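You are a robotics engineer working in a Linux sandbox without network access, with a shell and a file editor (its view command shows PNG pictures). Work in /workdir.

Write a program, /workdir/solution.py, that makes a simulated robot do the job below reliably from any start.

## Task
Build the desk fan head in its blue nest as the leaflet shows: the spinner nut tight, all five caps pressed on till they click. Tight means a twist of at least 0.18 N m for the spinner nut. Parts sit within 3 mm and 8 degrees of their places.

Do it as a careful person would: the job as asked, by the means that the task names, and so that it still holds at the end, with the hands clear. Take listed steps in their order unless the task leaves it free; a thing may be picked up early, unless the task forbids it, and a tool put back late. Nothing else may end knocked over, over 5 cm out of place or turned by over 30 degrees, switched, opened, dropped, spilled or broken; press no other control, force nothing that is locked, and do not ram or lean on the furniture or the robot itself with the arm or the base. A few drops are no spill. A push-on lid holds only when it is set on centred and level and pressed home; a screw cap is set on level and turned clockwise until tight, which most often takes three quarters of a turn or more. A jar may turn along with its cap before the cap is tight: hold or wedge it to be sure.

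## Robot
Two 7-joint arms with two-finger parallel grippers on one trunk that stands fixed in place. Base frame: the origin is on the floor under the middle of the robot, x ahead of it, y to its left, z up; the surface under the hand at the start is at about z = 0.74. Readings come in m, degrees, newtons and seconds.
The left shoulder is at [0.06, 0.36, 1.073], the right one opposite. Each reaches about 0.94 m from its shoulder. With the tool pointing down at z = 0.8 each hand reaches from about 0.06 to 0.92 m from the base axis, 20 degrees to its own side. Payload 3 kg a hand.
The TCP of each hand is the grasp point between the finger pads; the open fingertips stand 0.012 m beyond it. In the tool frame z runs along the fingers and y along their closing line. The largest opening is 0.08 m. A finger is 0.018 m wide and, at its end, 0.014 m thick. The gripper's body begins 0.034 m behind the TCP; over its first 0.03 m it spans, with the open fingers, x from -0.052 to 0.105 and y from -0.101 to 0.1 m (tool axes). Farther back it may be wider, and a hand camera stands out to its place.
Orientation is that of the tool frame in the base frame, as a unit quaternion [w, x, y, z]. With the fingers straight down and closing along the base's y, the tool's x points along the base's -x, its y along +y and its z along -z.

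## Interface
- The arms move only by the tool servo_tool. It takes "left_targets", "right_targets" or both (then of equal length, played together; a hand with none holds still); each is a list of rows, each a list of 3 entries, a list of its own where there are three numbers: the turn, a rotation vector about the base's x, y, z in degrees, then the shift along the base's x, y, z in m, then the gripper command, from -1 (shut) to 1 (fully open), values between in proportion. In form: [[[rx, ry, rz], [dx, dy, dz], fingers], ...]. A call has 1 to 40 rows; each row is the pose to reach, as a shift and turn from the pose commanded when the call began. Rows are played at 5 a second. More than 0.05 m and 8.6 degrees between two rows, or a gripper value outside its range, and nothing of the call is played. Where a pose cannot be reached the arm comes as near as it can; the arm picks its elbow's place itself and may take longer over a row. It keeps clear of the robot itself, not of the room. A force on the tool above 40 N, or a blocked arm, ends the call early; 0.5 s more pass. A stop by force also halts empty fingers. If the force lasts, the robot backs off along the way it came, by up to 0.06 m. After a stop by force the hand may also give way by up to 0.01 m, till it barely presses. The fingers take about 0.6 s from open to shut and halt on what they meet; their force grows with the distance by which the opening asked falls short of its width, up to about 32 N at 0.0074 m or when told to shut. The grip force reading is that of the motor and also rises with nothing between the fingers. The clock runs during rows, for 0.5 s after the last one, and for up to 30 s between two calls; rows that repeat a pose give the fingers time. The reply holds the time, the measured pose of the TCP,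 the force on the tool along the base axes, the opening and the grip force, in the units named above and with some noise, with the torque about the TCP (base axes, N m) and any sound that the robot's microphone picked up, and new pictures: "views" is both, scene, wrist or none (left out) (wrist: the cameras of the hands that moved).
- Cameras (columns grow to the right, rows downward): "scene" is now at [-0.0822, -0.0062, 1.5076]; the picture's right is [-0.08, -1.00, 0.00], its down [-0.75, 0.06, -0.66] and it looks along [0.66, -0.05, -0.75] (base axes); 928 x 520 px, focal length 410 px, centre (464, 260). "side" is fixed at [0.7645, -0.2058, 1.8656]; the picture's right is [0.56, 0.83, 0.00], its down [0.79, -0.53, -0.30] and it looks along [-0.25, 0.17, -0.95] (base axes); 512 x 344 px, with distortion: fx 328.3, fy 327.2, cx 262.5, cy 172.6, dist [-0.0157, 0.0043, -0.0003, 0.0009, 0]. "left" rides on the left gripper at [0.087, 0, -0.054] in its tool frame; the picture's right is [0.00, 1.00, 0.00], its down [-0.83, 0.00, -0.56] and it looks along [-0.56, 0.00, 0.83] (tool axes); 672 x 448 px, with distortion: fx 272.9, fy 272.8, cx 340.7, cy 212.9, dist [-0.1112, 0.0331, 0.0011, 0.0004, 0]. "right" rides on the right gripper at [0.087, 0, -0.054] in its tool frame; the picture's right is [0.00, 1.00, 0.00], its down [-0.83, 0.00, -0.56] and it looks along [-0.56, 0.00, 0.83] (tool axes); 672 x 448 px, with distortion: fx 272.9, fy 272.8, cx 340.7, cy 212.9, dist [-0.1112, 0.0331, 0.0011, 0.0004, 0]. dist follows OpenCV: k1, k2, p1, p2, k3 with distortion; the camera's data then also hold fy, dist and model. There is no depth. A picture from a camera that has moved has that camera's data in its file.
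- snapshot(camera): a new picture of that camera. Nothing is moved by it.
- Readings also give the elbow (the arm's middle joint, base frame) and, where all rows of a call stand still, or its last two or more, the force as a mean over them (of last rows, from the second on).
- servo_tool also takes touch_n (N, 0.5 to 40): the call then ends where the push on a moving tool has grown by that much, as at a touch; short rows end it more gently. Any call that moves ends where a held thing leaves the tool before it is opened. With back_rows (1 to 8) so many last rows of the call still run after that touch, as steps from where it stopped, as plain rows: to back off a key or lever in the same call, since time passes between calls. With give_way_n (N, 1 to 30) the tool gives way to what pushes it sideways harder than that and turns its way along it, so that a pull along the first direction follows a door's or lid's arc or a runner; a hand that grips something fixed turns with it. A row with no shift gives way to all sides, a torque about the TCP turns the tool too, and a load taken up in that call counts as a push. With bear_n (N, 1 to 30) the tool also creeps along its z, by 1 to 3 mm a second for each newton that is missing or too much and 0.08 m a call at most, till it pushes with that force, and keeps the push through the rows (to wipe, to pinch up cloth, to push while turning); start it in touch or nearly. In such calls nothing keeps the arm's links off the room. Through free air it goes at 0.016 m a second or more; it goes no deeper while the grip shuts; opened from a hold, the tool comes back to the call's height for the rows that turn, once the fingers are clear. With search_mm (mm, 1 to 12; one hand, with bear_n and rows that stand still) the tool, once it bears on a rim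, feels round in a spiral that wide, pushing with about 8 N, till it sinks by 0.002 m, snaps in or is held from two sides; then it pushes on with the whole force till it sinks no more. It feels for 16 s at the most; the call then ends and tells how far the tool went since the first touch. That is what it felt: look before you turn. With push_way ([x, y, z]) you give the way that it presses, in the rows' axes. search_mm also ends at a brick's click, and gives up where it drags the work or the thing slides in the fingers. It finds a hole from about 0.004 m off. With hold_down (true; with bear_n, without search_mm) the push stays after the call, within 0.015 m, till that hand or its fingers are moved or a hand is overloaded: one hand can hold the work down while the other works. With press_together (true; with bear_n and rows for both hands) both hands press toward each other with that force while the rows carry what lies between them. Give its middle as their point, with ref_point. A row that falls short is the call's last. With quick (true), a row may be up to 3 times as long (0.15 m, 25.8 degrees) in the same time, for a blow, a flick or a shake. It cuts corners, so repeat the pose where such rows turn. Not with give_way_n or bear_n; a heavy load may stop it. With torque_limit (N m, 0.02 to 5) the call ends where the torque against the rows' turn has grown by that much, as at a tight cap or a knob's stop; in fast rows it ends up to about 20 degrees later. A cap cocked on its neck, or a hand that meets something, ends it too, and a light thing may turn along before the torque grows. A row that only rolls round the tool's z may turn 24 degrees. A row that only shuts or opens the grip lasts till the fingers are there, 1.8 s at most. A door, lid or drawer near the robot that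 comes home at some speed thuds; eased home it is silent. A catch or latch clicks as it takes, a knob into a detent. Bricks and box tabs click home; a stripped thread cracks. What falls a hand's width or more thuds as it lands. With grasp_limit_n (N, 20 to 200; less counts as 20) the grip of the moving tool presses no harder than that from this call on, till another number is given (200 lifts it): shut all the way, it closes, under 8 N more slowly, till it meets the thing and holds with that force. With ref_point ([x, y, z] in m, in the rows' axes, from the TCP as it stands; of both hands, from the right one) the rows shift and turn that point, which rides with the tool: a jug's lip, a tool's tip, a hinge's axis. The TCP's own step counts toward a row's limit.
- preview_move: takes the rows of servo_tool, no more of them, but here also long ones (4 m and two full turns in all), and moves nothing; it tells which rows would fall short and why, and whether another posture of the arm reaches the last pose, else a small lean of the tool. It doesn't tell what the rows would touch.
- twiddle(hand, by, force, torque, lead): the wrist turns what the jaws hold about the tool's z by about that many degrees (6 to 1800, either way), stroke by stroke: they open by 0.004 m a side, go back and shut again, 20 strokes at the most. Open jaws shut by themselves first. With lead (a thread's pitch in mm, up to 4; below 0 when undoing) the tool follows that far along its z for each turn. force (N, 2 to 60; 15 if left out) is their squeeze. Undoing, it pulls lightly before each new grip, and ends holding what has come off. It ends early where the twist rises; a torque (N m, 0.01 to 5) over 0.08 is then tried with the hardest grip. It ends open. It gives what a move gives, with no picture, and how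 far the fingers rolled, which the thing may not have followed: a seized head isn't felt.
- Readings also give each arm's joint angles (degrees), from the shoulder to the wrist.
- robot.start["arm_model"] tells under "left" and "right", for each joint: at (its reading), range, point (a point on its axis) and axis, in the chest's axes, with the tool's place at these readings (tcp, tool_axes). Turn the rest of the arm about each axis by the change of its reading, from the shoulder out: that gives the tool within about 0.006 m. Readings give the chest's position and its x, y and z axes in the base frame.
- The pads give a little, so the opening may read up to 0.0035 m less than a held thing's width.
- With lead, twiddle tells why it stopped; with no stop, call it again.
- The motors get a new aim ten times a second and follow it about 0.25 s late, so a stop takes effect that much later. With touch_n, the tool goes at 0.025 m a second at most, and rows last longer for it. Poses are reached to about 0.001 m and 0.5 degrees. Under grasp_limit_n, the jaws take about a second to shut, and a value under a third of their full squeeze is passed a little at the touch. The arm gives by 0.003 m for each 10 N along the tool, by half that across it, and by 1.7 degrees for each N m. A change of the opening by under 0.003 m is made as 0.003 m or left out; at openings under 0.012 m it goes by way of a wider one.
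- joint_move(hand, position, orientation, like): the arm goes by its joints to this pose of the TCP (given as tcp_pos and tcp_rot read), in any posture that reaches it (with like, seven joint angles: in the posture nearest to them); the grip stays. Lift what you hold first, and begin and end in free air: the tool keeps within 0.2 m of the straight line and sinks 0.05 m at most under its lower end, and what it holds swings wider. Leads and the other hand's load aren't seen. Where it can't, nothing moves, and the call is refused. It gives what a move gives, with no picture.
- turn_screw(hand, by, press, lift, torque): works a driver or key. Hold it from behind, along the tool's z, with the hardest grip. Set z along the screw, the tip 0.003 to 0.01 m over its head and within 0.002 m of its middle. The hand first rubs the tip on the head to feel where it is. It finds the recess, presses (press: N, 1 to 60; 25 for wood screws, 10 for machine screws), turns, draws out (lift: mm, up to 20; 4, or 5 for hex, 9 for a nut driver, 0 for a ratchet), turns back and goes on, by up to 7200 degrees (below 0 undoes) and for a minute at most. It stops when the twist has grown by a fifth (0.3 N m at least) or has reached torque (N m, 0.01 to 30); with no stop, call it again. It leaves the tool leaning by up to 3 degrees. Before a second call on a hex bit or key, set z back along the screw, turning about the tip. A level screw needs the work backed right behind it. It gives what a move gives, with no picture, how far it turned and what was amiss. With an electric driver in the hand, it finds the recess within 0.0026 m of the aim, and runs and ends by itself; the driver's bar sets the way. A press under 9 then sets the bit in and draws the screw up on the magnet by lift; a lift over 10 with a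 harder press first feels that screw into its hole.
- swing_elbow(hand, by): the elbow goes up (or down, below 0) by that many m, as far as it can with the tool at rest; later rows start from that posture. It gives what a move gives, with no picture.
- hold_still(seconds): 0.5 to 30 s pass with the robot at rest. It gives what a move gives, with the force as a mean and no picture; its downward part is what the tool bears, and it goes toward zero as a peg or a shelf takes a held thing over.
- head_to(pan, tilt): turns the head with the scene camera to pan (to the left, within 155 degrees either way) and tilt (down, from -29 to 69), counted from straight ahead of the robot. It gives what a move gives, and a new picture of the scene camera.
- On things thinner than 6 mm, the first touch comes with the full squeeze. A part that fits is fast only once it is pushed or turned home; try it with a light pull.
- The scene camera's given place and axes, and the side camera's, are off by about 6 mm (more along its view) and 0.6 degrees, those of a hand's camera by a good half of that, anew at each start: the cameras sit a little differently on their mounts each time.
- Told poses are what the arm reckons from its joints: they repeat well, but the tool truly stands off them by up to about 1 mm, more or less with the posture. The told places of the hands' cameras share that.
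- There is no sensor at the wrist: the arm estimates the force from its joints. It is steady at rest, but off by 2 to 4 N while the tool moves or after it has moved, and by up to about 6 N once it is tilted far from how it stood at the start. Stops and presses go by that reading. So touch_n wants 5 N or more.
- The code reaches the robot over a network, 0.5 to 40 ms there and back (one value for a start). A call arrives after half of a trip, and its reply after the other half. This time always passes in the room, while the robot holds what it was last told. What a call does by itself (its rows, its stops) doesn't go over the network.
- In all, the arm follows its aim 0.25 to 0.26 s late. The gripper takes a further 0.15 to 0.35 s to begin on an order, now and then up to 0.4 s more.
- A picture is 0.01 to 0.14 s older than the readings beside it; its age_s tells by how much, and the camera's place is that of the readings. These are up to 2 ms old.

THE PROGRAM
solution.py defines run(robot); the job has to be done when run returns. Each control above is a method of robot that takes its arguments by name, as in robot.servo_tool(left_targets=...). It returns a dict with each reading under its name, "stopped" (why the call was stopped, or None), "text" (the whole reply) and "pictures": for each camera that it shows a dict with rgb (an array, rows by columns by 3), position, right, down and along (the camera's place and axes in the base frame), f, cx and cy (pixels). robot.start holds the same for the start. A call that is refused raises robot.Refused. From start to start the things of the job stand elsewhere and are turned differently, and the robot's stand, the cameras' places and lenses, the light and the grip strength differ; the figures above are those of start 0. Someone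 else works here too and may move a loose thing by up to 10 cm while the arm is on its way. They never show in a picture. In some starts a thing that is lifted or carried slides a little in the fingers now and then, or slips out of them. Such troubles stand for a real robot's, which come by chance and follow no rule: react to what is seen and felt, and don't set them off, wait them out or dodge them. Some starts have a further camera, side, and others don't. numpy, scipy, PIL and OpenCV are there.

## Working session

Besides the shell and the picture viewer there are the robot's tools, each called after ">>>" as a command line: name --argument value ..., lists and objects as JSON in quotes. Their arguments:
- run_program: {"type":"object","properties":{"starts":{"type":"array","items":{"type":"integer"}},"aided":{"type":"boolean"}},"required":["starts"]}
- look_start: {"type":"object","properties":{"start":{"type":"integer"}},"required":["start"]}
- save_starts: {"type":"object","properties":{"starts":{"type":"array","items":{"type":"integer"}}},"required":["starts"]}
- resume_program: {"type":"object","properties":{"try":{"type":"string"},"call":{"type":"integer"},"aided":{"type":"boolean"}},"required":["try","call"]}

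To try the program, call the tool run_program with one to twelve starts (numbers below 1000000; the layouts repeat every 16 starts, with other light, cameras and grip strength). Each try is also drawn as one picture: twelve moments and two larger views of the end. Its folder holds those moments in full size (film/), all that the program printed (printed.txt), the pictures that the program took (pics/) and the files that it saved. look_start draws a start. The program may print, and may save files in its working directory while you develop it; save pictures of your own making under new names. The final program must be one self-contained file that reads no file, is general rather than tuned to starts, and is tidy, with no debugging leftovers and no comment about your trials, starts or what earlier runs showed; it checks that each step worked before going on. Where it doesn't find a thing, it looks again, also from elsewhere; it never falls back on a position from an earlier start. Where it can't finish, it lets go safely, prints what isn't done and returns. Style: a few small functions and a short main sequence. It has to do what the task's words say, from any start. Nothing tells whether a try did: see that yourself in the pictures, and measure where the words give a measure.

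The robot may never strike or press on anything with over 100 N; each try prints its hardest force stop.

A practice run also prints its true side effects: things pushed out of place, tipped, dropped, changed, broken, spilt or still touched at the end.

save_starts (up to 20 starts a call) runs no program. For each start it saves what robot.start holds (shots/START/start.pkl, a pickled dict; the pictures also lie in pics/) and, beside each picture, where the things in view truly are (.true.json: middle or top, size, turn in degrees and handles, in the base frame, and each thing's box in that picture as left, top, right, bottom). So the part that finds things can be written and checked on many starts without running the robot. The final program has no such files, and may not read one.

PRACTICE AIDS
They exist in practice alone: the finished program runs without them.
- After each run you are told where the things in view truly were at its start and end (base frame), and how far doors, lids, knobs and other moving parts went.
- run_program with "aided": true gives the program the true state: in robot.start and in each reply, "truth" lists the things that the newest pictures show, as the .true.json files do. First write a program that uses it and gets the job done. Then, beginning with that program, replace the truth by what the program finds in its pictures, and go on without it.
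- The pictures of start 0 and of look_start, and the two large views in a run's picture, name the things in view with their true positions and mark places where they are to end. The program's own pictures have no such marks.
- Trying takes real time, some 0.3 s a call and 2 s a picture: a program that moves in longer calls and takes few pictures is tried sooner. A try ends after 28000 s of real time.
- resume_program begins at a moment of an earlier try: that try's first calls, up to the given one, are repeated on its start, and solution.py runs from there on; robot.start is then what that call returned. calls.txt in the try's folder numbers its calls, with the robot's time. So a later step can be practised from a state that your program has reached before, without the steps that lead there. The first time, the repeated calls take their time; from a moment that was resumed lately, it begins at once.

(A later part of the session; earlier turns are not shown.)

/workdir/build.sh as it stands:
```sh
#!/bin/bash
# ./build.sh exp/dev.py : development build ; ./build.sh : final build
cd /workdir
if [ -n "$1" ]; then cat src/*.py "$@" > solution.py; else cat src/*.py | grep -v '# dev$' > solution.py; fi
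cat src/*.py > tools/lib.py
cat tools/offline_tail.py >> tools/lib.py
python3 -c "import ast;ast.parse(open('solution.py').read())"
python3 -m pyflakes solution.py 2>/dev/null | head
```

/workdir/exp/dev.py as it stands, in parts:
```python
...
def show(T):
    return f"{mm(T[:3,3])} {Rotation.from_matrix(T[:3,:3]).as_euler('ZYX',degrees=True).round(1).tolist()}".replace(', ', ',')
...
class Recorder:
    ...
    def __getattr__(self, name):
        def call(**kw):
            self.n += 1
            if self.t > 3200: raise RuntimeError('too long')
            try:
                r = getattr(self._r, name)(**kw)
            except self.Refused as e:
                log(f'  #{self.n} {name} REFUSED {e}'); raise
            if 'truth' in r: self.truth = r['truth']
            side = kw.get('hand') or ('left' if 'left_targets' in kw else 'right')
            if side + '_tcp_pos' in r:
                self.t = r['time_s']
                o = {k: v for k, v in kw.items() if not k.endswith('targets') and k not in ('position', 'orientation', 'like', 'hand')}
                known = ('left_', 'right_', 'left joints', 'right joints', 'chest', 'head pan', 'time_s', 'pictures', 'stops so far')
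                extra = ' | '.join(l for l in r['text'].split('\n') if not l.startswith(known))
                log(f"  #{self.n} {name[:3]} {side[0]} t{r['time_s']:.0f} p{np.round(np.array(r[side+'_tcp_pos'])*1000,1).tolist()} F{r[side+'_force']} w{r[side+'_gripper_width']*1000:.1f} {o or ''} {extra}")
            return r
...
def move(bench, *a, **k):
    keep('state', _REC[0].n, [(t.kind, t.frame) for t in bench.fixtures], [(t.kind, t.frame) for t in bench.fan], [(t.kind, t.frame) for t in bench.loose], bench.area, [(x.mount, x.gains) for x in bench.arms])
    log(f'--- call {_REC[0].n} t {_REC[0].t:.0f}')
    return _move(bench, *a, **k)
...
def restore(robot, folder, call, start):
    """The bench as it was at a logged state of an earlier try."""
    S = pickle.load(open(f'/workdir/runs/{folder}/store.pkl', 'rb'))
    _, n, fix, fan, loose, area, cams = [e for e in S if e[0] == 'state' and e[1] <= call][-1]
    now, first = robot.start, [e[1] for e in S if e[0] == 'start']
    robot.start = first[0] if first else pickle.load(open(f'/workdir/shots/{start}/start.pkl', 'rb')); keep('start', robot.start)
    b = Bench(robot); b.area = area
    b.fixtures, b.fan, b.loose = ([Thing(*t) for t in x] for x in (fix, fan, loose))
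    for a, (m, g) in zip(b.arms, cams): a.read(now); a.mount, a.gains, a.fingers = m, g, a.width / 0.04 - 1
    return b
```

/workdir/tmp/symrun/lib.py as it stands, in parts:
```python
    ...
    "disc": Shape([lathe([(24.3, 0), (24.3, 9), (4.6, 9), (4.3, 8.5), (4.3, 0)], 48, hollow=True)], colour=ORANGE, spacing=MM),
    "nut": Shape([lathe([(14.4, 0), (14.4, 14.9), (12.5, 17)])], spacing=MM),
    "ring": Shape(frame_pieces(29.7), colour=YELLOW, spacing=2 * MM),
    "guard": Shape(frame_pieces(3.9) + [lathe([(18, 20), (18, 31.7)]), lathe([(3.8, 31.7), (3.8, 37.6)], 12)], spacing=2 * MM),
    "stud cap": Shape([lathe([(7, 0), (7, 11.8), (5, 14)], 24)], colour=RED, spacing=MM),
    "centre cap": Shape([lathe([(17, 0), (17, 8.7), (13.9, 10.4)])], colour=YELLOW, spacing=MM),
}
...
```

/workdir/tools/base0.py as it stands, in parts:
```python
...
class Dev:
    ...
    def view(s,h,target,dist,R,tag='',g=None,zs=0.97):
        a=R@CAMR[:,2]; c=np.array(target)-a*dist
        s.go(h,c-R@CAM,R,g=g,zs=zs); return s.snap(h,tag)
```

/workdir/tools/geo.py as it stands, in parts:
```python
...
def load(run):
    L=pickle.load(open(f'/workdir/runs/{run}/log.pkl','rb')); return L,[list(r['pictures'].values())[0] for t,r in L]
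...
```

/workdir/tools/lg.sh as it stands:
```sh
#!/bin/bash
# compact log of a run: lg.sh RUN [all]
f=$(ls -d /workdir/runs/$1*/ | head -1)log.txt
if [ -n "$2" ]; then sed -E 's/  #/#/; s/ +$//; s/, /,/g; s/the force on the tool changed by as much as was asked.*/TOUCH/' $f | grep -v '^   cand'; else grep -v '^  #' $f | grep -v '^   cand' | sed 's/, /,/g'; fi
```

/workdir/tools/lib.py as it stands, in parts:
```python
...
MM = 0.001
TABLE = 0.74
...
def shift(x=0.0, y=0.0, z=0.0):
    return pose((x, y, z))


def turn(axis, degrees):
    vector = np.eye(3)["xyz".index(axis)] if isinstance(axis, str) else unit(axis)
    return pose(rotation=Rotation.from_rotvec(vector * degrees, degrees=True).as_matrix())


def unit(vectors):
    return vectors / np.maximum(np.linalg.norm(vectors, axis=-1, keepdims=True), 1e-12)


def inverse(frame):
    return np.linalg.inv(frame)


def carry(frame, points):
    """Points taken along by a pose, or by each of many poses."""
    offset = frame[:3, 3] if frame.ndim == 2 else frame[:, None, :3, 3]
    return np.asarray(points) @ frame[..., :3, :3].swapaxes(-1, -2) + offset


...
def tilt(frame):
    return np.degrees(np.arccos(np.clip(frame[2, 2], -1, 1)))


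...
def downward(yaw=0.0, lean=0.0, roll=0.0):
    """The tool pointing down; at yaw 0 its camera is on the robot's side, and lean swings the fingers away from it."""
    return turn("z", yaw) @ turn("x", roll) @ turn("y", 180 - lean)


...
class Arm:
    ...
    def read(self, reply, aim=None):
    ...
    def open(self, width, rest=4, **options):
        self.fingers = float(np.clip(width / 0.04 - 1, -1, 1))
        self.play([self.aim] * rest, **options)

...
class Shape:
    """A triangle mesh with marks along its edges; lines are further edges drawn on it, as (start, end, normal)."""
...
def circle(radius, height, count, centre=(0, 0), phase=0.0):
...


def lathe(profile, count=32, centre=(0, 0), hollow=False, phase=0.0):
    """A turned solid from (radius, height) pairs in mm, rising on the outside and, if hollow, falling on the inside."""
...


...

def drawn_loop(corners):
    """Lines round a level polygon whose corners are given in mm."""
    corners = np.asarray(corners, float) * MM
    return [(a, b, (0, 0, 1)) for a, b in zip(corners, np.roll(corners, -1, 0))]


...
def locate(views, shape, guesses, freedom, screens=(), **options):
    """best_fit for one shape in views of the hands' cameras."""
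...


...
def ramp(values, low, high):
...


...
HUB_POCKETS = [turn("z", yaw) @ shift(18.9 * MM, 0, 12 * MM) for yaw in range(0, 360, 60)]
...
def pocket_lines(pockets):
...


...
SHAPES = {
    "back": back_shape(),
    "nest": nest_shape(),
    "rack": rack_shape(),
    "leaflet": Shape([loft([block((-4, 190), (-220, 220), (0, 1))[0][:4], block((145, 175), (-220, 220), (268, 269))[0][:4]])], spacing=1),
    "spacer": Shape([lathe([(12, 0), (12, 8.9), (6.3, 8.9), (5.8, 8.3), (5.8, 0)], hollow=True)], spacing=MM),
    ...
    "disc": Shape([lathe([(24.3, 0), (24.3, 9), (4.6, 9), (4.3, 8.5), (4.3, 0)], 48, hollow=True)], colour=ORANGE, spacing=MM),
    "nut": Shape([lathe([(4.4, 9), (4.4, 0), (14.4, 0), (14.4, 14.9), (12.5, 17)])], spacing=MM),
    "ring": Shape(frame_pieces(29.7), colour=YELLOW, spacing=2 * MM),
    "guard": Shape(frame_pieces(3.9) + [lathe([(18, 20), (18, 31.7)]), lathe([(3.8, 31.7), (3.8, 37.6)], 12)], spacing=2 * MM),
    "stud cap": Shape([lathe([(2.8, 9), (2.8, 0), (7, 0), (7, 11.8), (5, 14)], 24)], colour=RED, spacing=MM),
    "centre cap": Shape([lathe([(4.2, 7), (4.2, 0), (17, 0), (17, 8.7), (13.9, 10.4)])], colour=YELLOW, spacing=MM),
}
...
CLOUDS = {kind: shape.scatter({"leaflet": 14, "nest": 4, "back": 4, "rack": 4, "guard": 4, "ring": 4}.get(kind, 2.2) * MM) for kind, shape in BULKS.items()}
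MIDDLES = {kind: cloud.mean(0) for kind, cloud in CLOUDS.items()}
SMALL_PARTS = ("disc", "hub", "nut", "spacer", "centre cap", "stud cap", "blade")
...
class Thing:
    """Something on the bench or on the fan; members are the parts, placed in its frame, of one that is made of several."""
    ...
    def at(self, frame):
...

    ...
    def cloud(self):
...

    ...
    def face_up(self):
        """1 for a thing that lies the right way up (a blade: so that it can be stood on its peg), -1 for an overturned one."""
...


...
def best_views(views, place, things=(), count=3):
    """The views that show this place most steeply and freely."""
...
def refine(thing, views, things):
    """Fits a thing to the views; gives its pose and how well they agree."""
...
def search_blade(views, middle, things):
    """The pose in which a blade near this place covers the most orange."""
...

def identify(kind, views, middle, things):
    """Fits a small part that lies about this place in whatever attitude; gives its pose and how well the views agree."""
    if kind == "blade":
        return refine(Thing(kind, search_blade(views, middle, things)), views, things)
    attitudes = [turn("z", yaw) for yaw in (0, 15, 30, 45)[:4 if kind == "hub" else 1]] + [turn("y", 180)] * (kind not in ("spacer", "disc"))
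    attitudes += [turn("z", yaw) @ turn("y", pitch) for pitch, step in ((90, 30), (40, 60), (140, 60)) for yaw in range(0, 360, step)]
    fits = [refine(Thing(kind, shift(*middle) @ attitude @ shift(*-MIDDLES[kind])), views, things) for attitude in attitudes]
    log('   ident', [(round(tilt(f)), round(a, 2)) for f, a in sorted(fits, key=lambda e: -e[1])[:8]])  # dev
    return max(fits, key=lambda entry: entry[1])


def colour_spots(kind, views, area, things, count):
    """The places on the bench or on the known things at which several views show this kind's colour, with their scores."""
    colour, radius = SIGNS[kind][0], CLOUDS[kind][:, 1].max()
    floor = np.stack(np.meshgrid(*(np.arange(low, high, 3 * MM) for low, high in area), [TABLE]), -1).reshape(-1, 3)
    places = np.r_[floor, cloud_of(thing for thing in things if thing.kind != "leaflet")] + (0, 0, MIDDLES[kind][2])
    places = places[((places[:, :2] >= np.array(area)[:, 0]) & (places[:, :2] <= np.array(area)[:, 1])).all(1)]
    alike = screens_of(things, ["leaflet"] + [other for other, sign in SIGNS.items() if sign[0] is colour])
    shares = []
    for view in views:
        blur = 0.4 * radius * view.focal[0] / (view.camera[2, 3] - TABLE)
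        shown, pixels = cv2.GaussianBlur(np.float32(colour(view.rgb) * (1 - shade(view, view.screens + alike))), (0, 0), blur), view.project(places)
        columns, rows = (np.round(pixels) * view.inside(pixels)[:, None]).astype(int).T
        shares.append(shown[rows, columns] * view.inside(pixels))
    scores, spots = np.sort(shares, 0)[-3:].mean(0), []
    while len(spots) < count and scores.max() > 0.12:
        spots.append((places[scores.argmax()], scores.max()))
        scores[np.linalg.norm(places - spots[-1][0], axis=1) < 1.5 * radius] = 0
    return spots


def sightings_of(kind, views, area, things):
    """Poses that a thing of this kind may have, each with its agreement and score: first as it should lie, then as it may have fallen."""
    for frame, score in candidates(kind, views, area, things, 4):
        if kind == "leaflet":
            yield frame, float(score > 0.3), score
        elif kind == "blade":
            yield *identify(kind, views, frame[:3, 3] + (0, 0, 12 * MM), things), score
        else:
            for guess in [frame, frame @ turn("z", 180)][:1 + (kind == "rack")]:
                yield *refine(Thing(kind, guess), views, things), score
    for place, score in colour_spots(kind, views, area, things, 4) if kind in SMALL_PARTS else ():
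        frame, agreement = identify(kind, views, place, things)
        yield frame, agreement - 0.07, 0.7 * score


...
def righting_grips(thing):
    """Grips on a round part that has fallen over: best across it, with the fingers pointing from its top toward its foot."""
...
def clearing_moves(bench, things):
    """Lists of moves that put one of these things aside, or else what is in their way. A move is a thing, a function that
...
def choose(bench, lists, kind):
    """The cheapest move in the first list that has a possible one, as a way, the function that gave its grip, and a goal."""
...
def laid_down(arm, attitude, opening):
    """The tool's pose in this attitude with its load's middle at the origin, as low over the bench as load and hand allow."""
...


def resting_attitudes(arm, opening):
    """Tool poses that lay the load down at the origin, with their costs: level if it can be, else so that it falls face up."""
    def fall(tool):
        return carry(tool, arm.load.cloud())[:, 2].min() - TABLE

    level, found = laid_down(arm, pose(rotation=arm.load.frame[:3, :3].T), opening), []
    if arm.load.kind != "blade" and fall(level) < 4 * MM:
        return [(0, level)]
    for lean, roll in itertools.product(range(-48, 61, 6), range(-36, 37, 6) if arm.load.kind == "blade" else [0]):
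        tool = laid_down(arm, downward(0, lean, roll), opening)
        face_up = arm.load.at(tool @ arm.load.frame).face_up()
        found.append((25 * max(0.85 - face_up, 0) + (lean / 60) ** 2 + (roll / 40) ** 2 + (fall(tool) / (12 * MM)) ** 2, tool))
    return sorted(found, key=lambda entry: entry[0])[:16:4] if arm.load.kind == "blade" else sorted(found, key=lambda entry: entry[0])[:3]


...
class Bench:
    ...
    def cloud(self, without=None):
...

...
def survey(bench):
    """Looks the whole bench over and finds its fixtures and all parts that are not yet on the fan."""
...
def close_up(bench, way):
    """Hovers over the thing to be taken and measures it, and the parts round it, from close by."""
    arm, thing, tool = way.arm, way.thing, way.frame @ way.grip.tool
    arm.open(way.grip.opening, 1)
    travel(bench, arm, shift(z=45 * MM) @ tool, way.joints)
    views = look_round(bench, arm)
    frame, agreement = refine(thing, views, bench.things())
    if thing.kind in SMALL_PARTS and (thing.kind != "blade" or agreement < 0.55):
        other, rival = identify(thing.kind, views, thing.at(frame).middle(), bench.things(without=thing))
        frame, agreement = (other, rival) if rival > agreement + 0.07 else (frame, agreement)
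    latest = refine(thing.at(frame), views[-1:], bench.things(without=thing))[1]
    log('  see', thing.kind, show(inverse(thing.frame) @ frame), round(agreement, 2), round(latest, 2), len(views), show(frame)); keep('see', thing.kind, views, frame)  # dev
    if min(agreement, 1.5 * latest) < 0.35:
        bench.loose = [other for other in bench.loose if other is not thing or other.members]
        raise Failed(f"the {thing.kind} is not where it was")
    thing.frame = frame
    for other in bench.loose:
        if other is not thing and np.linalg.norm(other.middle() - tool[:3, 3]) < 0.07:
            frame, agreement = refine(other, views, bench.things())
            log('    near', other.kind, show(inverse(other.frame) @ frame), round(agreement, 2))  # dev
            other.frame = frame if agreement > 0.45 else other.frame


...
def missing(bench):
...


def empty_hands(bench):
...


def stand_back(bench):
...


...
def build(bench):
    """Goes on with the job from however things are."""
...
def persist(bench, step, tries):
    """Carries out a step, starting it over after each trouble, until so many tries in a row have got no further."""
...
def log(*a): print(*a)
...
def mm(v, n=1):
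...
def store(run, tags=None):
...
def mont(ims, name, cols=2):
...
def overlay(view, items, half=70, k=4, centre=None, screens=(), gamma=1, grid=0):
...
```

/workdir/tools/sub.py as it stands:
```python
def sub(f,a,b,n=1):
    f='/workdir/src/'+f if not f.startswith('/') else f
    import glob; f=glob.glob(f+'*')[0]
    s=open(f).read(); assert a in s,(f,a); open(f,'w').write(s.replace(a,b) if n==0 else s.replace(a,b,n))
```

```bash
cd /workdir/tools; python3 - <<'E'
from sub import sub
sub('40','''def drawn_loop(corners):
    """Lines round a level polygon whose corners are given in mm."""
    corners = np.asarray(corners, float) * MM
    return [(a, b, (0, 0, 1)) for''','''def drawn_loop(corners, side=1):
    """Lines round a polygon on an upper (1) or lower (-1) face; its corners are given in mm."""
    corners = np.asarray(corners, float) * MM
    return [(a, b, (0, 0, side)) for''')
sub('60','''MIDDLES = {''','''# The holes that tell one end of a round part from the other.
HOLES = {"hub": Shape([], pocket_lines(HUB_POCKETS), spacing=MM),
         **{kind: Shape([], drawn_loop(circle(radius, 0, 16), -1)) for kind, radius in (("nut", 4.4), ("stud cap", 2.8), ("centre cap", 4.2))}}
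MIDDLES = {''')
s=open('/workdir/src/70_find.py').read()
a,b=s.index('def identify('),s.index('def colour_spots(')
s=s[:a]+'''def tumbled(kind, middle):
    """Poses of a round part in all sorts of attitudes about this middle."""
    attitudes = [turn("z", yaw) for yaw in (0, 15, 30, 45)[:4 if kind == "hub" else 1]]
    attitudes += [turn("z", yaw) @ turn("y", pitch) for pitch, step in ((40, 60), (90, 30), (140, 60), (180, 360))[:4 if kind in HOLES else 2]
                  for yaw in range(0, 360, step)]
    return shift(*middle) @ attitudes @ shift(*-MIDDLES[kind])


def identify(thing, views, things):
    """Like refine, for a thing that may have tumbled into another attitude."""
    def worth(entry):
        holes = locate(best_views(views, middle, things), HOLES[thing.kind], entry[:1], (0.3,) * 6, reaches=(2,))[1] if thing.kind in HOLES else 0
        log('     ', round(tilt(entry[0])), round(entry[1], 2), round(holes, 2)) if entry[1] > max(e[1] for e in fits) - 0.15 else 0  # dev
        return entry[1] + 0.4 * ramp(holes, 0.4, 0.9) + 0.07 * (entry is fits[0])

    fits = [refine(thing, views, things)]
    if thing.kind not in SMALL_PARTS or thing.kind == "blade" and fits[0][1] > 0.55:
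        return fits[0]
    middle, others = thing.at(fits[0][0]).middle(), [other for other in things if other is not thing]
    guesses = [search_blade(views, middle, others)] if thing.kind == "blade" else tumbled(thing.kind, middle)
    fits += [refine(thing.at(guess), views, others) for guess in guesses]
    return max(fits, key=worth)


'''+s[b:]
open('/workdir/src/70_find.py','w').write(s)
sub('70','''        elif kind == "blade":
            yield *identify(kind, views, frame[:3, 3] + (0, 0, 12 * MM), things), score
''','''        elif kind == "blade":
            yield *refine(Thing(kind, search_blade(views, frame[:3, 3] + (0, 0, 12 * MM), things)), views, things), score
''')
sub('70','identify(kind, views, place, things)','identify(Thing(kind, shift(*place - MIDDLES[kind])), views, things)')
sub('85','''    frame, agreement = refine(thing, views, bench.things())
    if thing.kind in SMALL_PARTS and (thing.kind != "blade" or agreement < 0.55):
        other, rival = identify(thing.kind, views, thing.at(frame).middle(), bench.things(without=thing))
        frame, agreement = (other, rival) if rival > agreement + 0.07 else (frame, agreement)
''','''    frame, agreement = identify(thing, views, bench.things())
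''')
sub('85','''    frame, agreement = refine(thing, views, bench.things())
    found =''','''    frame, agreement = (refine if thing.kind == "blade" else identify)(thing, views, bench.things())
    found =''')
E
cd ..; ./build.sh exp/dev.py; cd tools; cat > o1.py <<'E'
from lib import *
import sys,lib
lib.log=lambda *a: print(*a[1:],end=' | ')
for e in store(sys.argv[1],['odd']):
    _,k,views,x,things=e
    things=[Thing(*t) for t in things]
    t=Thing(k,shift(*x['centre']-MIDDLES[k])); t0=time.time()
    print(k,x['tilt'],end=': ')
    f,a=identify(t,views,things); print('=>',round(tilt(f)),mm(t.at(f).middle()-x['centre']))
print(time.time()-t0)
E
python3 o1.py 036_start25
```

```text
stud cap 0: 0 0.87 0.0 | 0 0.86 0.0 | 5 0.75 0.0 | 179 0.78 0.06 | => 0 [0.5, 0.0, -0.2]
stud cap 0: 0 0.85 0.0 | 0 0.85 0.0 | 179 0.75 0.04 | => 0 [0.2, -0.0, -0.1]
stud cap 0: 0 0.87 0.0 | 0 0.87 0.0 | 179 0.75 0.04 | => 0 [0.2, -0.5, 0.0]
stud cap 0: 0 0.85 0.0 | 0 0.85 0.0 | 178 0.78 0.06 | => 0 [-0.2, 0.2, -0.2]
stud cap 0: 0 0.87 0.0 | 0 0.87 0.0 | 2 0.84 0.0 | 179 0.75 0.08 | => 0 [0.6, -0.5, -0.0]
stud cap 0: 0 0.87 0.0 | 0 0.87 0.0 | 179 0.76 0.06 | => 0 [0.0, 0.5, -0.4]
stud cap 0: 0 0.88 0.0 | 0 0.88 0.0 | 178 0.79 0.06 | => 0 [0.5, -0.2, -0.2]
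stud cap 0: 0 0.87 0.0 | 0 0.88 0.0 | 179 0.76 0.06 | => 0 [0.3, 0.3, 0.1]
stud cap 0: 0 0.81 0.0 | 0 0.81 0.0 | 179 0.71 0.06 | => 0 [0.8, 0.2, -0.0]
stud cap 0: 0 0.85 0.0 | 0 0.85 0.0 | 3 0.78 0.0 | 178 0.76 0.02 | => 0 [0.7, -0.1, -0.2]
stud cap 0: 0 0.88 0.0 | 0 0.88 0.0 | 179 0.77 0.08 | => 0 [0.1, 0.3, -0.1]
stud cap 180: 0 0.79 0.0 | 0 0.82 0.0 | 178 0.81 0.77 | => 178 [0.4, 0.4, -0.3]
0.7446568012237549
```

```bash
cd /workdir; cat > exp/g2.py <<'E'
def wrong(b, thing, times):
    """Turns a part the wrong way, a quarter turn each time."""
    global resting_attitudes
    real = resting_attitudes
    def worse(arm, opening):
        found = []
        for lean in range(-48, 73, 6):
            tool = laid_down(arm, downward(0, lean, 0), opening)
            fall = carry(tool, arm.load.cloud())[:, 2].min() - TABLE
            found.append((25 * arm.load.at(tool @ arm.load.frame).face_up() + (fall / (12 * MM)) ** 2, tool))
        return sorted(found, key=lambda e: e[0])[:2]
    def grips(t):
        return [g._replace(cost=g.cost - 16 * g.tool[2, 2]) for g in righting_grips(t)]
    resting_attitudes = worse
    try:
        for _ in range(times):
            log('WRONG', thing.kind)
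            move(b, *choose(b, [[(thing, grips, None)]], thing.kind))
    except Failed as e:
        log('FAILED', e); empty_hands(b)
    resting_attitudes = real
def right_all(b, kinds):
    done = []
    survey(b)
    for _ in range(24):
        try:
            todo = [t for t in b.loose if t.kind in kinds and not any(np.linalg.norm(t.middle() - d) < 0.005 for d in done)]
            if not todo: break
            t = todo[0]; log('RIGHT', t.kind, show(t.frame))
            way, grips, goal = choose(b, clearing_moves(b, [t]), t.kind)
            if tilt(t.frame) < 10 and way.thing is t and t.frame[2, 3] < TABLE + 0.002:
                close_up(b, way)
                if tilt(t.frame) < 10: done.append(t.middle())
            else:
                move(b, way, grips, goal)
        except Failed as e:
            log('FAILED', e); b.setbacks += 1; empty_hands(b)
            if 'can be taken' in str(e): done.append(t.middle())
            else: survey(b)
    stand_back(b)
E
cat > exp/g2a.py <<'E'
def experiment(robot):
    b = restore(robot, '035_start25', 848, 25)
    caps = [t for t in b.loose if t.kind == 'stud cap'] + [t for t in b.loose if t.kind == 'centre cap']
    for t, n in zip(caps, (1, 2, 1, 2, 2)): wrong(b, t, n)
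    right_all(b, ('stud cap', 'centre cap'))
E
./build.sh exp/dev.py exp/g2.py exp/g2a.py
```

```text
(no output)
```

>>> resume_program --try "035_start25" --call 848 --aided true

```text
start 25: the program ran to its end; ended at 3129 s after 866 calls; force stops 0; side effects: none; picture: runs/037_start25/film.png
truly, at the start (base frame, m): spacer ring middle [0.583, -0.256, 0.744], turned 87.0 degrees; impeller hub middle [0.548, -0.319, 0.746], turned -20.0 degrees; fan blade middle [0.537, 0.507, 0.748], turned -112.0 degrees; fan blade middle [0.521, 0.315, 0.769], turned 0.0 degrees; fan blade middle [0.462, 0.223, 0.749], turned -94.0 degrees; fan blade middle [0.799, 0.092, 0.748], turned -128.0 degrees; fan blade middle [0.573, 0.161, 0.751], turned -133.0 degrees; fan blade middle [0.497, -0.026, 0.748], turned -3.0 degrees; clamp disc middle [0.735, -0.487, 0.744], turned 7.0 degrees; rim ring middle [0.729, 0.32, 0.755], turned -111.0 degrees; wire front guard middle [0.716, -0.296, 0.759], turned -78.0 degrees; spinner nut middle [0.679, 0.126, 0.748], turned -130.0 degrees; stud cap middle [0.515, -0.088, 0.747], turned 74.0 degrees; stud cap middle [0.568, -0.188, 0.747], turned -15.0 degrees; stud cap middle [0.58, -0.141, 0.747], turned 73.0 degrees; stud cap middle [0.474, -0.415, 0.747], turned -73.0 degrees
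truly, at the end (base frame, m): impeller hub middle [0.655, -0.02, 0.813], turned -92.0 degrees; fan blade middle [0.618, 0.002, 0.826], turned 149.0 degrees; fan blade middle [0.691, -0.044, 0.826], turned -33.0 degrees; fan blade middle [0.693, -0.001, 0.826], turned 26.0 degrees; fan blade middle [0.653, -0.064, 0.826], turned -92.0 degrees; fan blade middle [0.616, -0.041, 0.826], turned -152.0 degrees; fan blade middle [0.657, 0.023, 0.826], turned 86.0 degrees; clamp disc middle [0.655, -0.021, 0.837], turned -15.0 degrees; rim ring middle [0.655, -0.02, 0.829], turned -90.0 degrees; wire front guard middle [0.655, -0.02, 0.863], turned 0.0 degrees; spinner nut middle [0.655, -0.02, 0.85], turned -10.0 degrees; stud cap middle [0.5, -0.29, 0.747], turned 162.0 degrees; stud cap middle [0.576, -0.26, 0.747], turned -17.0 degrees; stud cap middle [0.493, -0.21, 0.747], turned -55.0 degrees; stud cap middle [0.5, -0.383, 0.747], turned -48.0 degrees; centre cap middle [0.529, -0.456, 0.745], turned -13.0 degrees
```

```bash
cd /workdir; cat > tools/sh.sh <<'E'
#!/bin/bash
# short log
/workdir/tools/lg.sh $1 | grep -v '^      [0-9]\|near\|^survey' | sed -E 's/^  see ([a-z ]+) \[[^]]*\] \[[^]]*\]/  see \1/; s/let go at .*\] / /' | awk '/^      true/{printf " T%s %s/%s", $2, $4, $5; next} /^---/{printf "\n#%s", $3; next} /^(TAKE|PUT|  short|  shut|  sink|  click)/{printf " |%s", $0; next} {printf "\n%s", $0}' | sed -E 's/(TAKE [^[]*)\[[^]]*\] \[[^,]*,([^,]*),[^]]*\]/\1lean \2/; s/(PUT) [^[]*\[[^]]*\] \[[^,]*,([^,]*),[^]]*\]/\1 lean \2/; s/_grips//; s/  +/ /g'
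E
chmod +x tools/sh.sh; tools/sh.sh 037
```

```text
WRONG stud cap
#0 |TAKE stud cap left 14.2 grips None lean -42.0
 see stud cap 0.86 0.78 3 [580.4,-140.8,738.9] [-0.0,-0.0,-0.0] T[-0.4,-0.2,1.1] 0/0 | shut 13.3 [5.6,24.0] |PUT lean 30.0 | short 0.4 T[-0.9,-0.4,0.8] 90/90
 lies [494.7,-219.9,746.1] [-150.7,86.9,87.7] 0.31 0.0
WRONG stud cap
#35 |TAKE stud cap right 14.0 grips None lean -42.0
 see stud cap 0.87 0.83 3 [567.8,-188.0,739.3] [0.0,-0.0,-0.0] T[0.2,-0.0,0.7] 0/0 | shut 13.1 [5.6,24.0] |PUT lean 30.0 | short -0.1 T[-0.4,-0.1,0.5] 90/90
 lies [566.5,-253.3,746.5] [-86.8,86.7,-82.3] 0.31 0.01
WRONG stud cap
#70 |TAKE stud cap right 14.3 grips None lean -42.0
 see stud cap 0.0 0.0 3 [567.8,-188.0,739.3] [0.0,-0.0,-0.0] T[6.2,-66.0,0.7] 90/0
FAILED the stud cap is not where it was
WRONG stud cap
#83 |TAKE stud cap left 14.0 grips None lean -42.0
 see stud cap 0.86 0.84 3 [515.0,-88.1,739.5] [-0.0,0.0,-0.0] T[0.0,0.1,0.5] 0/0 | shut 13.3 [5.6,24.0] |PUT lean 30.0 | short 0.3 T[-0.6,0.5,0.7] 90/90
 lies [479.8,-279.7,746.4] [33.7,88.2,-82.0] 0.31 0.0
WRONG stud cap
#118 |TAKE stud cap right 14.0 grips None lean -42.0
 see stud cap 0.88 0.83 3 [474.0,-415.1,739.7] [-0.0,0.0,-0.0] T[0.0,0.1,0.3] 0/0 | shut 12.9 [5.6,24.0] |PUT lean 30.0 | short -0.2 T[-0.2,-0.1,0.1] 90/90
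 lies [488.9,-381.4,746.8] [61.9,87.9,91.4] 0.31 -0.0
WRONG stud cap
#153 |TAKE stud cap right 14.0 grips None lean -42.0
 see stud cap 0.0 0.0 3 [474.0,-415.1,739.7] [-0.0,0.0,-0.0] T[21.0,30.1,0.3] 90/0
FAILED the stud cap is not where it was
WRONG centre cap
#166 |TAKE centre cap right 13.9 grips None lean -42.0
 see centre cap 0.73 0.92 3 [527.3,-452.8,739.8] [-0.0,-0.0,-0.0] T[-0.3,-0.2,0.0] 0/0 | shut 32.8 [13.6,44.0] |PUT lean 36.0 | short 0.0 T[-14.0,0.0,1.4] 90/78
FAILED the centre cap is not where it was put
RIGHT centre cap [527.3,-448.7,754.7] [-56.3,89.0,-27.3]
#224 |TAKE centre cap right 2.5 any None lean -48.0
 see centre cap 0.7 0.6 3 [526.2,-449.4,757.6] [106.1,88.0,134.3] T[1.5,-0.1,0.3] 90/91 | shut 32.3 [13.6,44.0] |PUT lean 12.0 | short 1.6 T[0.1,0.1,-0.4] 0/0
 lies [528.9,-456.1,740.2] [-0.0,0.0,-0.0] 0.85 1.0
RIGHT stud cap [477.4,-272.5,739.8] [-0.0,0.0,0.0]
 see stud cap 0.93 0.95 3 [480.0,-279.9,745.7] [24.5,84.1,-90.5] T[-1.3,0.6,0.9] 90/90
RIGHT stud cap [480.0,-279.9,745.7] [24.5,84.1,-90.5]
#272 |TAKE stud cap right 3.4 any None lean -42.0
 see stud cap 0.8 0.72 3 [480.1,-279.2,746.6] [4.2,87.0,-112.1] T[-0.6,0.9,0.4] 90/91 | shut 12.9 [5.6,24.0] |PUT lean 18.0 | short 1.1 T[0.3,-0.1,0.1] 0/0
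 lies [499.7,-289.9,739.9] [-0.0,0.0,0.0] 0.86 1.0
RIGHT stud cap [574.3,-253.3,740.2] [0.0,-0.0,0.0]
 see stud cap 0.75 0.8 3 [566.6,-253.8,746.0] [75.7,82.9,80.2] T[-0.8,0.5,0.4] 90/89
RIGHT stud cap [566.6,-253.8,746.0] [75.7,82.9,80.2]
#321 |TAKE stud cap right 2.5 any None lean -42.0
 see stud cap 0.71 0.74 3 [579.4,-255.0,745.2] [126.1,80.7,-47.0] T[-1.1,-0.5,-1.3] 90/84 | shut 13.0 [5.6,24.0] |PUT lean -48.0 | short 0.1 T[-1.5,0.5,-0.3] 90/91
 lies [563.3,-260.5,745.6] [106.4,87.5,106.2] 0.21 -0.01
RIGHT stud cap [491.9,-212.4,739.8] [0.0,0.0,-0.0]
 see stud cap 0.59 0.63 3 [489.2,-208.3,744.4] [-58.8,78.6,4.6] T[-1.6,-0.4,-1.5] 90/79
RIGHT stud cap [489.2,-208.3,744.4] [-58.8,78.6,4.6]
#369 |TAKE stud cap right 2.9 any None lean -48.0
 see stud cap 0.7 0.7 3 [486.9,-207.4,746.3] [-150.0,82.7,-94.0] T[-0.8,0.2,-0.1] 90/91 | shut 13.0 [5.6,24.0] |PUT lean 12.0 | short 0.7 T[-0.1,0.1,-0.3] 180/179
 lies [499.9,-214.1,753.7] [180.0,-0.4,179.5] 0.86 -1.0
RIGHT stud cap [495.8,-384.7,740.3] [-0.0,-0.0,-0.0]
 see stud cap 0.82 0.9 3 [489.5,-381.8,746.6] [82.6,89.4,112.0] T[-0.4,-0.0,-0.6] 90/90
RIGHT stud cap [489.5,-381.8,746.6] [82.6,89.4,112.0]
#418 |TAKE stud cap right 2.7 any None lean -42.0
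 see stud cap 0.72 0.72 3 [500.0,-388.5,745.9] [109.6,81.6,-39.0] T[-0.4,-0.4,-0.8] 90/83 | shut 13.3 [5.6,24.0] |PUT lean -48.0 | short -0.1 T[-1.0,0.6,0.5] 90/91
 lies [488.5,-383.5,746.2] [-108.3,86.3,-107.3] 0.21 -0.02
RIGHT centre cap [528.9,-456.1,740.2] [-0.0,0.0,-0.0]
 see centre cap 0.84 0.94 3 [529.3,-456.3,740.2] [-0.0,0.0,-0.0] T[-0.3,0.3,-0.4] 0/0
RIGHT stud cap [499.7,-289.9,739.9] [-0.0,0.0,0.0]
 see stud cap 0.86 0.91 3 [500.2,-290.1,740.2] [-0.0,0.0,0.0] T[-0.1,0.1,-0.2] 0/0
RIGHT stud cap [563.3,-260.5,745.6] [106.4,87.5,106.2]
#478 |TAKE stud cap right 2.7 any None lean -42.0
 see stud cap 0.72 0.71 3 [576.5,-260.6,745.1] [-138.1,81.8,40.4] T[-1.3,-0.6,-0.4] 90/84 | shut 12.9 [5.6,24.0] |PUT lean -48.0 | short 0.0 T[-0.8,-0.2,-0.3] 90/90
 lies [563.3,-260.0,746.2] [-95.8,88.1,-97.0] 0.21 -0.0
RIGHT stud cap [499.9,-214.1,753.7] [180.0,-0.4,179.5]
#512 |TAKE stud cap right 14.0 any None lean -42.0
 see stud cap 0.86 0.83 3 [499.7,-214.5,753.3] [-179.8,2.2,-179.5] T[-0.1,0.5,-0.7] 180/178 | shut 13.0 [5.6,24.0] |PUT lean 30.0 | short 0.4 T[-0.2,0.5,-0.5] 90/89
 lies [505.5,-214.6,746.7] [-103.1,87.7,77.3] -0.27 0.01
RIGHT stud cap [488.5,-383.5,746.2] [-108.3,86.3,-107.3]
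#546 |TAKE stud cap right 2.8 any None lean -48.0
 see stud cap 0.91 0.82 3 [488.4,-383.4,745.7] [-124.1,87.8,-122.4] T[-1.4,0.6,0.5] 90/91 | shut 12.9 [5.6,24.0] |PUT lean 12.0 | short 0.5 T[0.3,-0.6,-0.1] 0/1
 lies [499.7,-382.3,740.1] [-0.2,0.6,0.6] 0.86 1.0
RIGHT stud cap [563.3,-260.0,746.2] [-95.8,88.1,-97.0]
#581 |TAKE stud cap right 2.7 any None lean -42.0
 see stud cap 0.68 0.72 3 [576.5,-259.9,745.6] [-165.9,85.0,14.3] T[-0.8,0.2,-0.4] 90/85 | shut 12.9 [5.6,24.0] |PUT lean -48.0 | short 0.2 T[-1.2,0.3,0.5] 90/91
 lies [563.5,-260.4,745.9] [107.9,87.5,107.4] 0.19 -0.01
RIGHT stud cap [505.5,-214.6,746.7] [-103.1,87.7,77.3]
#615 |TAKE stud cap left 2.9 any None lean -42.0
 see stud cap 0.87 0.87 3 [505.8,-214.1,746.0] [-83.5,87.2,97.2] T[-1.0,1.0,-0.2] 90/90 | shut 12.9 [5.6,24.0] |PUT lean 18.0 | short 1.2 T[1.1,-0.2,0.7] 0/1
 lies [493.4,-211.1,739.4] [120.5,0.9,0.3] 0.86 1.0
RIGHT stud cap [499.7,-382.3,740.1] [-0.2,0.6,0.6]
 see stud cap 0.89 0.89 3 [499.9,-382.3,740.1] [-0.2,0.6,0.6] T[0.0,-0.6,-0.1] 0/1
RIGHT stud cap [563.5,-260.4,745.9] [107.9,87.5,107.4]
#665 |TAKE stud cap right 2.7 any None lean -42.0
 see stud cap 0.74 0.72 3 [576.4,-260.4,744.9] [-162.2,82.5,17.2] T[-1.4,-0.4,-1.4] 90/83 | shut 13.0 [5.6,24.0] |PUT lean -48.0 | short 0.7 T[-0.9,0.4,0.2] 90/90
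 lies [563.8,-260.3,746.1] [85.1,87.8,86.1] 0.23 0.0
RIGHT stud cap [493.4,-211.1,739.4] [120.5,0.9,0.3]
 see stud cap 0.89 0.91 3 [494.0,-209.8,739.4] [120.5,0.9,0.3] T[0.2,1.0,0.6] 0/1
RIGHT stud cap [563.8,-260.3,746.1] [85.1,87.8,86.1]
#713 |TAKE stud cap right 2.6 any None lean -42.0
 see stud cap 0.74 0.73 3 [576.6,-260.4,745.3] [-136.9,81.0,43.8] T[-1.1,-0.1,-1.3] 90/84 | shut 13.0 [5.6,24.0] |PUT lean -48.0 | short -0.2 T[-0.9,0.3,-0.1] 90/90
 lies [564.1,-260.5,746.1] [-97.6,88.6,-98.9] 0.21 -0.0
RIGHT stud cap [564.1,-260.5,746.1] [-97.6,88.6,-98.9]
#748 |TAKE stud cap right 2.7 any None lean -42.0
 see stud cap 0.72 0.7 3 [576.9,-260.3,745.2] [-117.2,78.5,61.5] T[-1.2,-0.1,-1.0] 90/85 | shut 13.1 [5.6,24.0] |PUT lean -48.0 | short -0.1 T[-1.3,1.0,0.2] 90/91
 lies [562.8,-259.7,745.6] [93.5,81.7,94.2] 0.2 -0.01
RIGHT stud cap [562.8,-259.7,745.6] [93.5,81.7,94.2]
#782 |TAKE stud cap right 2.7 any None lean -42.0
 see stud cap 0.74 0.71 3 [575.8,-259.9,745.0] [137.3,81.6,-40.8] T[-1.3,-0.8,-1.0] 90/84 | shut 13.1 [5.6,24.0] |PUT lean -48.0 | short 0.3 T[-0.9,0.6,0.1] 90/89
 lies [563.9,-259.5,746.0] [77.3,86.1,77.0] 0.21 0.02
RIGHT stud cap [563.9,-259.5,746.0] [77.3,86.1,77.0]
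#816 |TAKE stud cap right 2.6 any None lean -42.0
 see stud cap 0.81 0.8 3 [563.7,-259.4,746.0] [107.5,83.7,106.3] T[-1.2,0.4,0.2] 90/92 | shut 13.0 [5.6,24.0] |PUT lean 18.0 | short 0.8 T[0.5,-0.3,0.0] 0/1
 lies [575.4,-259.7,740.0] [0.1,1.5,-0.1] 0.85 1.0
RIGHT stud cap [575.4,-259.7,740.0] [0.1,1.5,-0.1]
 see stud cap 0.84 0.88 3 [575.8,-259.8,740.2] [-0.0,-0.0,-0.0] T[0.2,-0.2,-0.2] 0/0
cpu 165 calls 866 t 3129
```

```bash
cd /workdir; tools/lg.sh 037 | grep -A7 '^--- call \(321\|369\|478\|816\) ' | grep -v 'true\|shut\|PUT\|short' | cut -c1-110; cd tools; python3 - <<'E'
from lib import *
S=[e for e in store('037_start25',['see']) if e[2][0].call>321]
ims=[]
for c in (321,369):
    e=[e for e in S if e[2][0].call>c][0]
    _,k,views,F=e
    for v in views: ims.append(overlay(v,[(SHAPES[k],F)],22,7))
mont(ims,'a.png',3)
E
```

```text
--- call 321 t 2168
TAKE stud cap right 2.5 any_grips None [575.7,-254.5,756.6] [175.5,-42.0,180.0]
      90 0.81 0.49
      90 0.81 0.49
      90 0.79 0.51
      84 0.71 0.99
      83 0.69 0.99
      83 0.69 0.99
--
--- call 369 t 2253
TAKE stud cap right 2.9 any_grips None [493.3,-216.5,756.3] [116.5,-48.0,-180.0]
      81 0.72 0.0
      89 0.81 0.13
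      89 0.78 0.2
      89 0.79 0.2
      90 0.7 1.0
      98 0.66 0.09
--
--- call 478 t 2450
TAKE stud cap right 2.7 any_grips None [572.4,-260.5,756.6] [-179.8,-42.0,180.0]
      92 0.81 0.51
      92 0.81 0.49
      92 0.77 0.48
      83 0.72 0.83
      84 0.72 0.88
      84 0.72 0.92
--
--- call 816 t 3037
TAKE stud cap right 2.6 any_grips None [573.0,-259.5,756.6] [-179.8,-42.0,-180.0]
      92 0.81 0.55
      92 0.81 0.49
      92 0.81 0.48
      92 0.8 0.49
  see stud cap [-0.0,0.1,-0.2] [2.3,2.7,-0.8] 0.81 0.8 3 [563.7,-259.4,746.0] [107.5,83.7,106.3]
```

View /workdir/tmp/a.png

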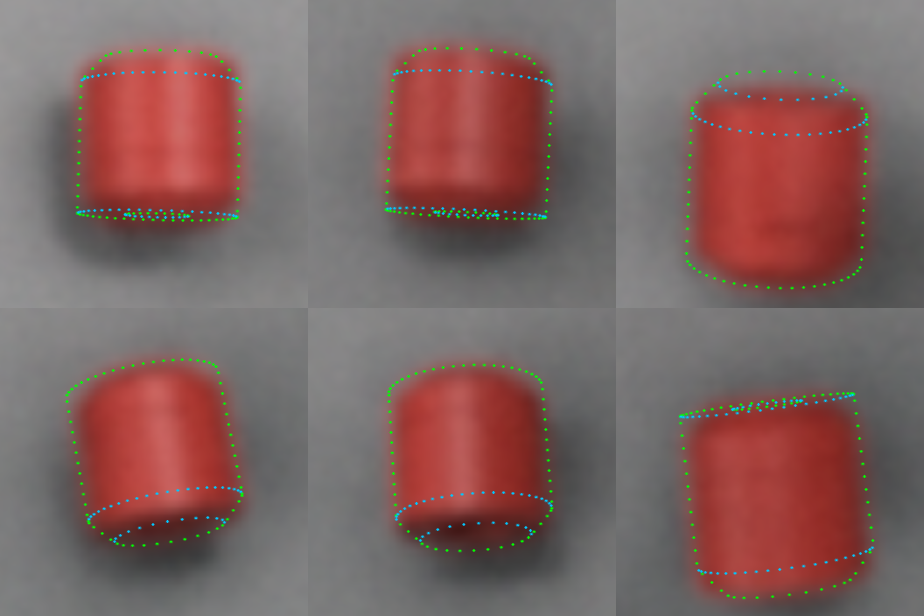

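```bash
cd /workdir/tools; python3 - <<'E'
from sub import sub
sub('60','lathe([(4.4, 9), (4.4, 0), (14.4, 0)','lathe([(14.4, 0)')
sub('60','lathe([(2.8, 9), (2.8, 0), (7, 0)','lathe([(7, 0)')
sub('60','lathe([(4.2, 7), (4.2, 0), (17, 0)','lathe([(17, 0)')
s=open('/workdir/src/70_find.py').read()
a,b=s.index('def identify('),s.index('def colour_spots(')
s=s[:a]+'''def hole_evidence(kind, frame, views):
    """Above 0 if the views that face them show a part's holes where this pose has them, below 0 if they do not."""
    if kind not in HOLES:
        return 0
    facing = [view for view in views if unit(carry(inverse(frame), view.camera[:3, 3])) @ HOLES[kind].side_a[0] > 0.4]
    return locate(facing, HOLES[kind], [frame], (0.3,) * 6, reaches=(2,))[1] - 0.4 if facing else 0


def identify(thing, views, things):
    """Like refine, for a thing that may have tumbled into another attitude."""
    fits = [refine(thing, views, things)]
    if thing.kind not in SMALL_PARTS or thing.kind == "blade" and fits[0][1] > 0.55:
        return fits[0]
    middle, others = thing.at(fits[0][0]).middle(), [other for other in things if other is not thing]
    guesses = [search_blade(views, middle, others)] if thing.kind == "blade" else tumbled(thing.kind, middle)
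    fits += [refine(thing.at(guess), views, others) for guess in guesses]
    views = best_views(views, middle, things)
    worths = [agreement + 0.5 * hole_evidence(thing.kind, frame, views) for frame, agreement in fits]
    log('     ', 0, [(round(tilt(f)), round(float(a), 2), round(float(w), 2)) for (f, a), w in zip(fits, worths) if w > max(worths) - 0.15])  # dev
    return fits[np.argmax(worths)] if max(worths) > worths[0] + 0.07 else fits[0]


'''+s[b:]
open('/workdir/src/70_find.py','w').write(s)
sub('76','''    for lean, roll in itertools.product(range(-48, 61, 6), range(-36, 37, 6) if arm.load.kind == "blade" else [0]):''','''    rolls, enough = (range(-36, 37, 6), 0.85) if arm.load.kind == "blade" else (range(-3, 4, 3), 1)
    for lean, roll in itertools.product(range(-48, 61, 6), rolls):''')
sub('76','max(0.85 - face_up, 0)','max(enough - face_up, 0)')
sub('76','[:16:4] if arm.load.kind == "blade" else sorted(found, key=lambda entry: entry[0])[:3]','[:16:4]')
E
cd ..; ./build.sh exp/dev.py; cd tools; python3 - <<'E'
from lib import *
import lib
S=store('037_start25',['see','state'])
lib.log=lambda *a: None
for e in S:
    if e[0]=='state': things=[Thing(*t) for x in e[2:4] for t in x]; continue
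    _,k,views,F=e
    if abs(tilt(F)-90)>20: continue
    t=Thing(k,F); r=[]
    for G in (F, F@shift(*MIDDLES[k])@turn('x',180)@shift(*-MIDDLES[k]), shift(*t.middle()-MIDDLES[k])):
        f,a=identify(t.at(G),views,things); r.append((round(np.degrees(np.arctan2(f[1,2],f[0,2]))),round(tilt(f)),round(float(a),2)))
    print(views[0].call,k,r)
E
```

```text
230 centre cap [(-28, 91, 0.72), (151, 89, 0.68), (-28, 91, 0.73)]
267 stud cap [(115, 90, 0.92), (116, 90, 0.93), (115, 90, 0.93)]
281 stud cap [(116, 91, 0.83), (115, 90, 0.85), (115, 90, 0.85)]
316 stud cap [(-4, 89, 0.79), (-5, 89, 0.81), (-5, 89, 0.79)]
329 stud cap [(-5, 90, 0.85), (-5, 90, 0.85), (-5, 90, 0.84)]
364 stud cap [(121, 89, 0.95), (121, 90, 0.94), (121, 90, 0.95)]
378 stud cap [(121, 89, 0.87), (122, 89, 0.86), (121, 89, 0.87)]
413 stud cap [(-29, 90, 0.85), (-29, 90, 0.85), (-29, 90, 0.85)]
426 stud cap [(-29, 91, 0.86), (-29, 91, 0.85), (-30, 91, 0.86)]
486 stud cap [(1, 91, 0.85), (0, 93, 0.79), (1, 91, 0.86)]
554 stud cap [(-2, 91, 0.92), (-2, 91, 0.92), (-2, 91, 0.92)]
589 stud cap [(0, 91, 0.81), (-1, 92, 0.8), (-1, 90, 0.8)]
624 stud cap [(179, 90, 0.89), (179, 90, 0.89), (179, 90, 0.9)]
673 stud cap [(179, 83, 0.74), (0, 91, 0.81), (-1, 89, 0.8)]
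722 stud cap [(0, 92, 0.78), (0, 94, 0.79), (1, 92, 0.79)]
756 stud cap [(1, 91, 0.84), (0, 91, 0.83), (1, 91, 0.85)]
790 stud cap [(0, 90, 0.84), (0, 90, 0.85), (1, 91, 0.84)]
824 stud cap [(1, 92, 0.85), (1, 92, 0.86), (1, 92, 0.85)]
```

```bash
cd /workdir; python3 - <<'E'
s=open('exp/dev.py').read()
s=s.replace("    return b\n","    b.progress = len(b.fan)\n    return b\n")+'''def go_on(robot, folder, call):
    b = restore(robot, folder, call, 0)
    for a in b.arms: a.fingers = -1 if a.width < 0.001 else a.fingers
    persist(b, build, 10); persist(b, stand_back, 5); print(missing(b))
'''
s=s.replace('self.t > 3200','self.t > 4500')
open('exp/dev.py','w').write(s)
E
cat > tools/go.sh <<'E'
#!/bin/bash
cd /workdir; echo "def experiment(robot): go_on(robot, '$1', $2)" > tmp/go.py; ./build.sh exp/dev.py tmp/go.py
E
chmod +x tools/go.sh; tools/go.sh 035_start19 67
```

```text
(no output)
```

>>> resume_program --try "035_start19" --call 67 --aided true

```text
start 19: the program ran to its end; ended at 911 s after 347 calls; force stops 0; side effects: none; picture: runs/038_start19/film.png
truly, at the start (base frame, m): spacer ring middle [0.444, -0.475, 0.744], turned 142.0 degrees; impeller hub middle [0.469, -0.392, 0.746], turned -30.0 degrees; fan blade middle [0.453, 0.27, 0.75], turned -144.0 degrees; fan blade middle [0.419, -0.062, 0.748], turned 109.0 degrees; fan blade middle [0.471, 0.116, 0.769], turned 0.0 degrees; fan blade middle [0.471, 0.066, 0.769], turned 0.0 degrees; fan blade middle [0.657, 0.252, 0.748], turned 58.0 degrees; fan blade middle [0.468, -0.22, 0.748], turned -95.0 degrees; clamp disc middle [0.512, -0.538, 0.744], turned -172.0 degrees; rim ring middle [0.697, 0.04, 0.755], turned 170.0 degrees; wire front guard middle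 [0.714, -0.394, 0.759], turned -101.0 degrees; spinner nut middle [0.565, -0.402, 0.748], turned 70.0 degrees; stud cap middle [0.53, 0.088, 0.747], turned -50.0 degrees; stud cap middle [0.586, -0.335, 0.747], turned 172.0 degrees; stud cap middle [0.762, -0.194, 0.747], turned 176.0 degrees; stud cap middle [0.456, -0.525, 0.747], turned 94.0 degrees
truly, at the end (base frame, m): spacer ring middle [0.616, -0.185, 0.801], turned 145.0 degrees; impeller hub middle [0.469, -0.392, 0.746], turned -30.0 degrees; fan blade middle [0.453, 0.27, 0.75], turned -144.0 degrees; fan blade middle [0.419, -0.062, 0.748], turned 109.0 degrees; fan blade middle [0.471, 0.116, 0.769], turned 0.0 degrees; fan blade middle [0.471, 0.066, 0.769], turned 0.0 degrees; fan blade middle [0.657, 0.252, 0.748], turned 58.0 degrees; fan blade middle [0.468, -0.22, 0.748], turned -95.0 degrees; clamp disc middle [0.512, -0.538, 0.744], turned -172.0 degrees; rim ring middle [0.697, 0.04, 0.755], turned 170.0 degrees; wire front guard middle [0.714, -0.394, 0.759], turned -101.0 degrees; spinner nut middle [0.565, -0.402, 0.748], turned 70.0 degrees; stud cap middle [0.53, 0.088, 0.747], turned -50.0 degrees; stud cap middle [0.586, -0.335, 0.747], turned 172.0 degrees; stud cap middle [0.762, -0.194, 0.747], turned 176.0 degrees; stud cap middle [0.456, -0.525, 0.747], turned 94.0 degrees
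no spacer can be taken
the fingers did not get hold of the spacer
no spacer can be taken
no spacer can be taken
no spacer can be taken
no spacer can be taken
no spacer can be taken
the spacer is not where it was
no spacer can be taken
the fingers did not get hold of the spacer
['spacer', 'hub', 'blade', 'blade', 'blade', 'blade', 'blade', 'blade', 'disc', 'nut', 'ring', 'guard', 'stud cap', 'stud cap', 'stud cap', 'stud cap', 'centre cap']
```

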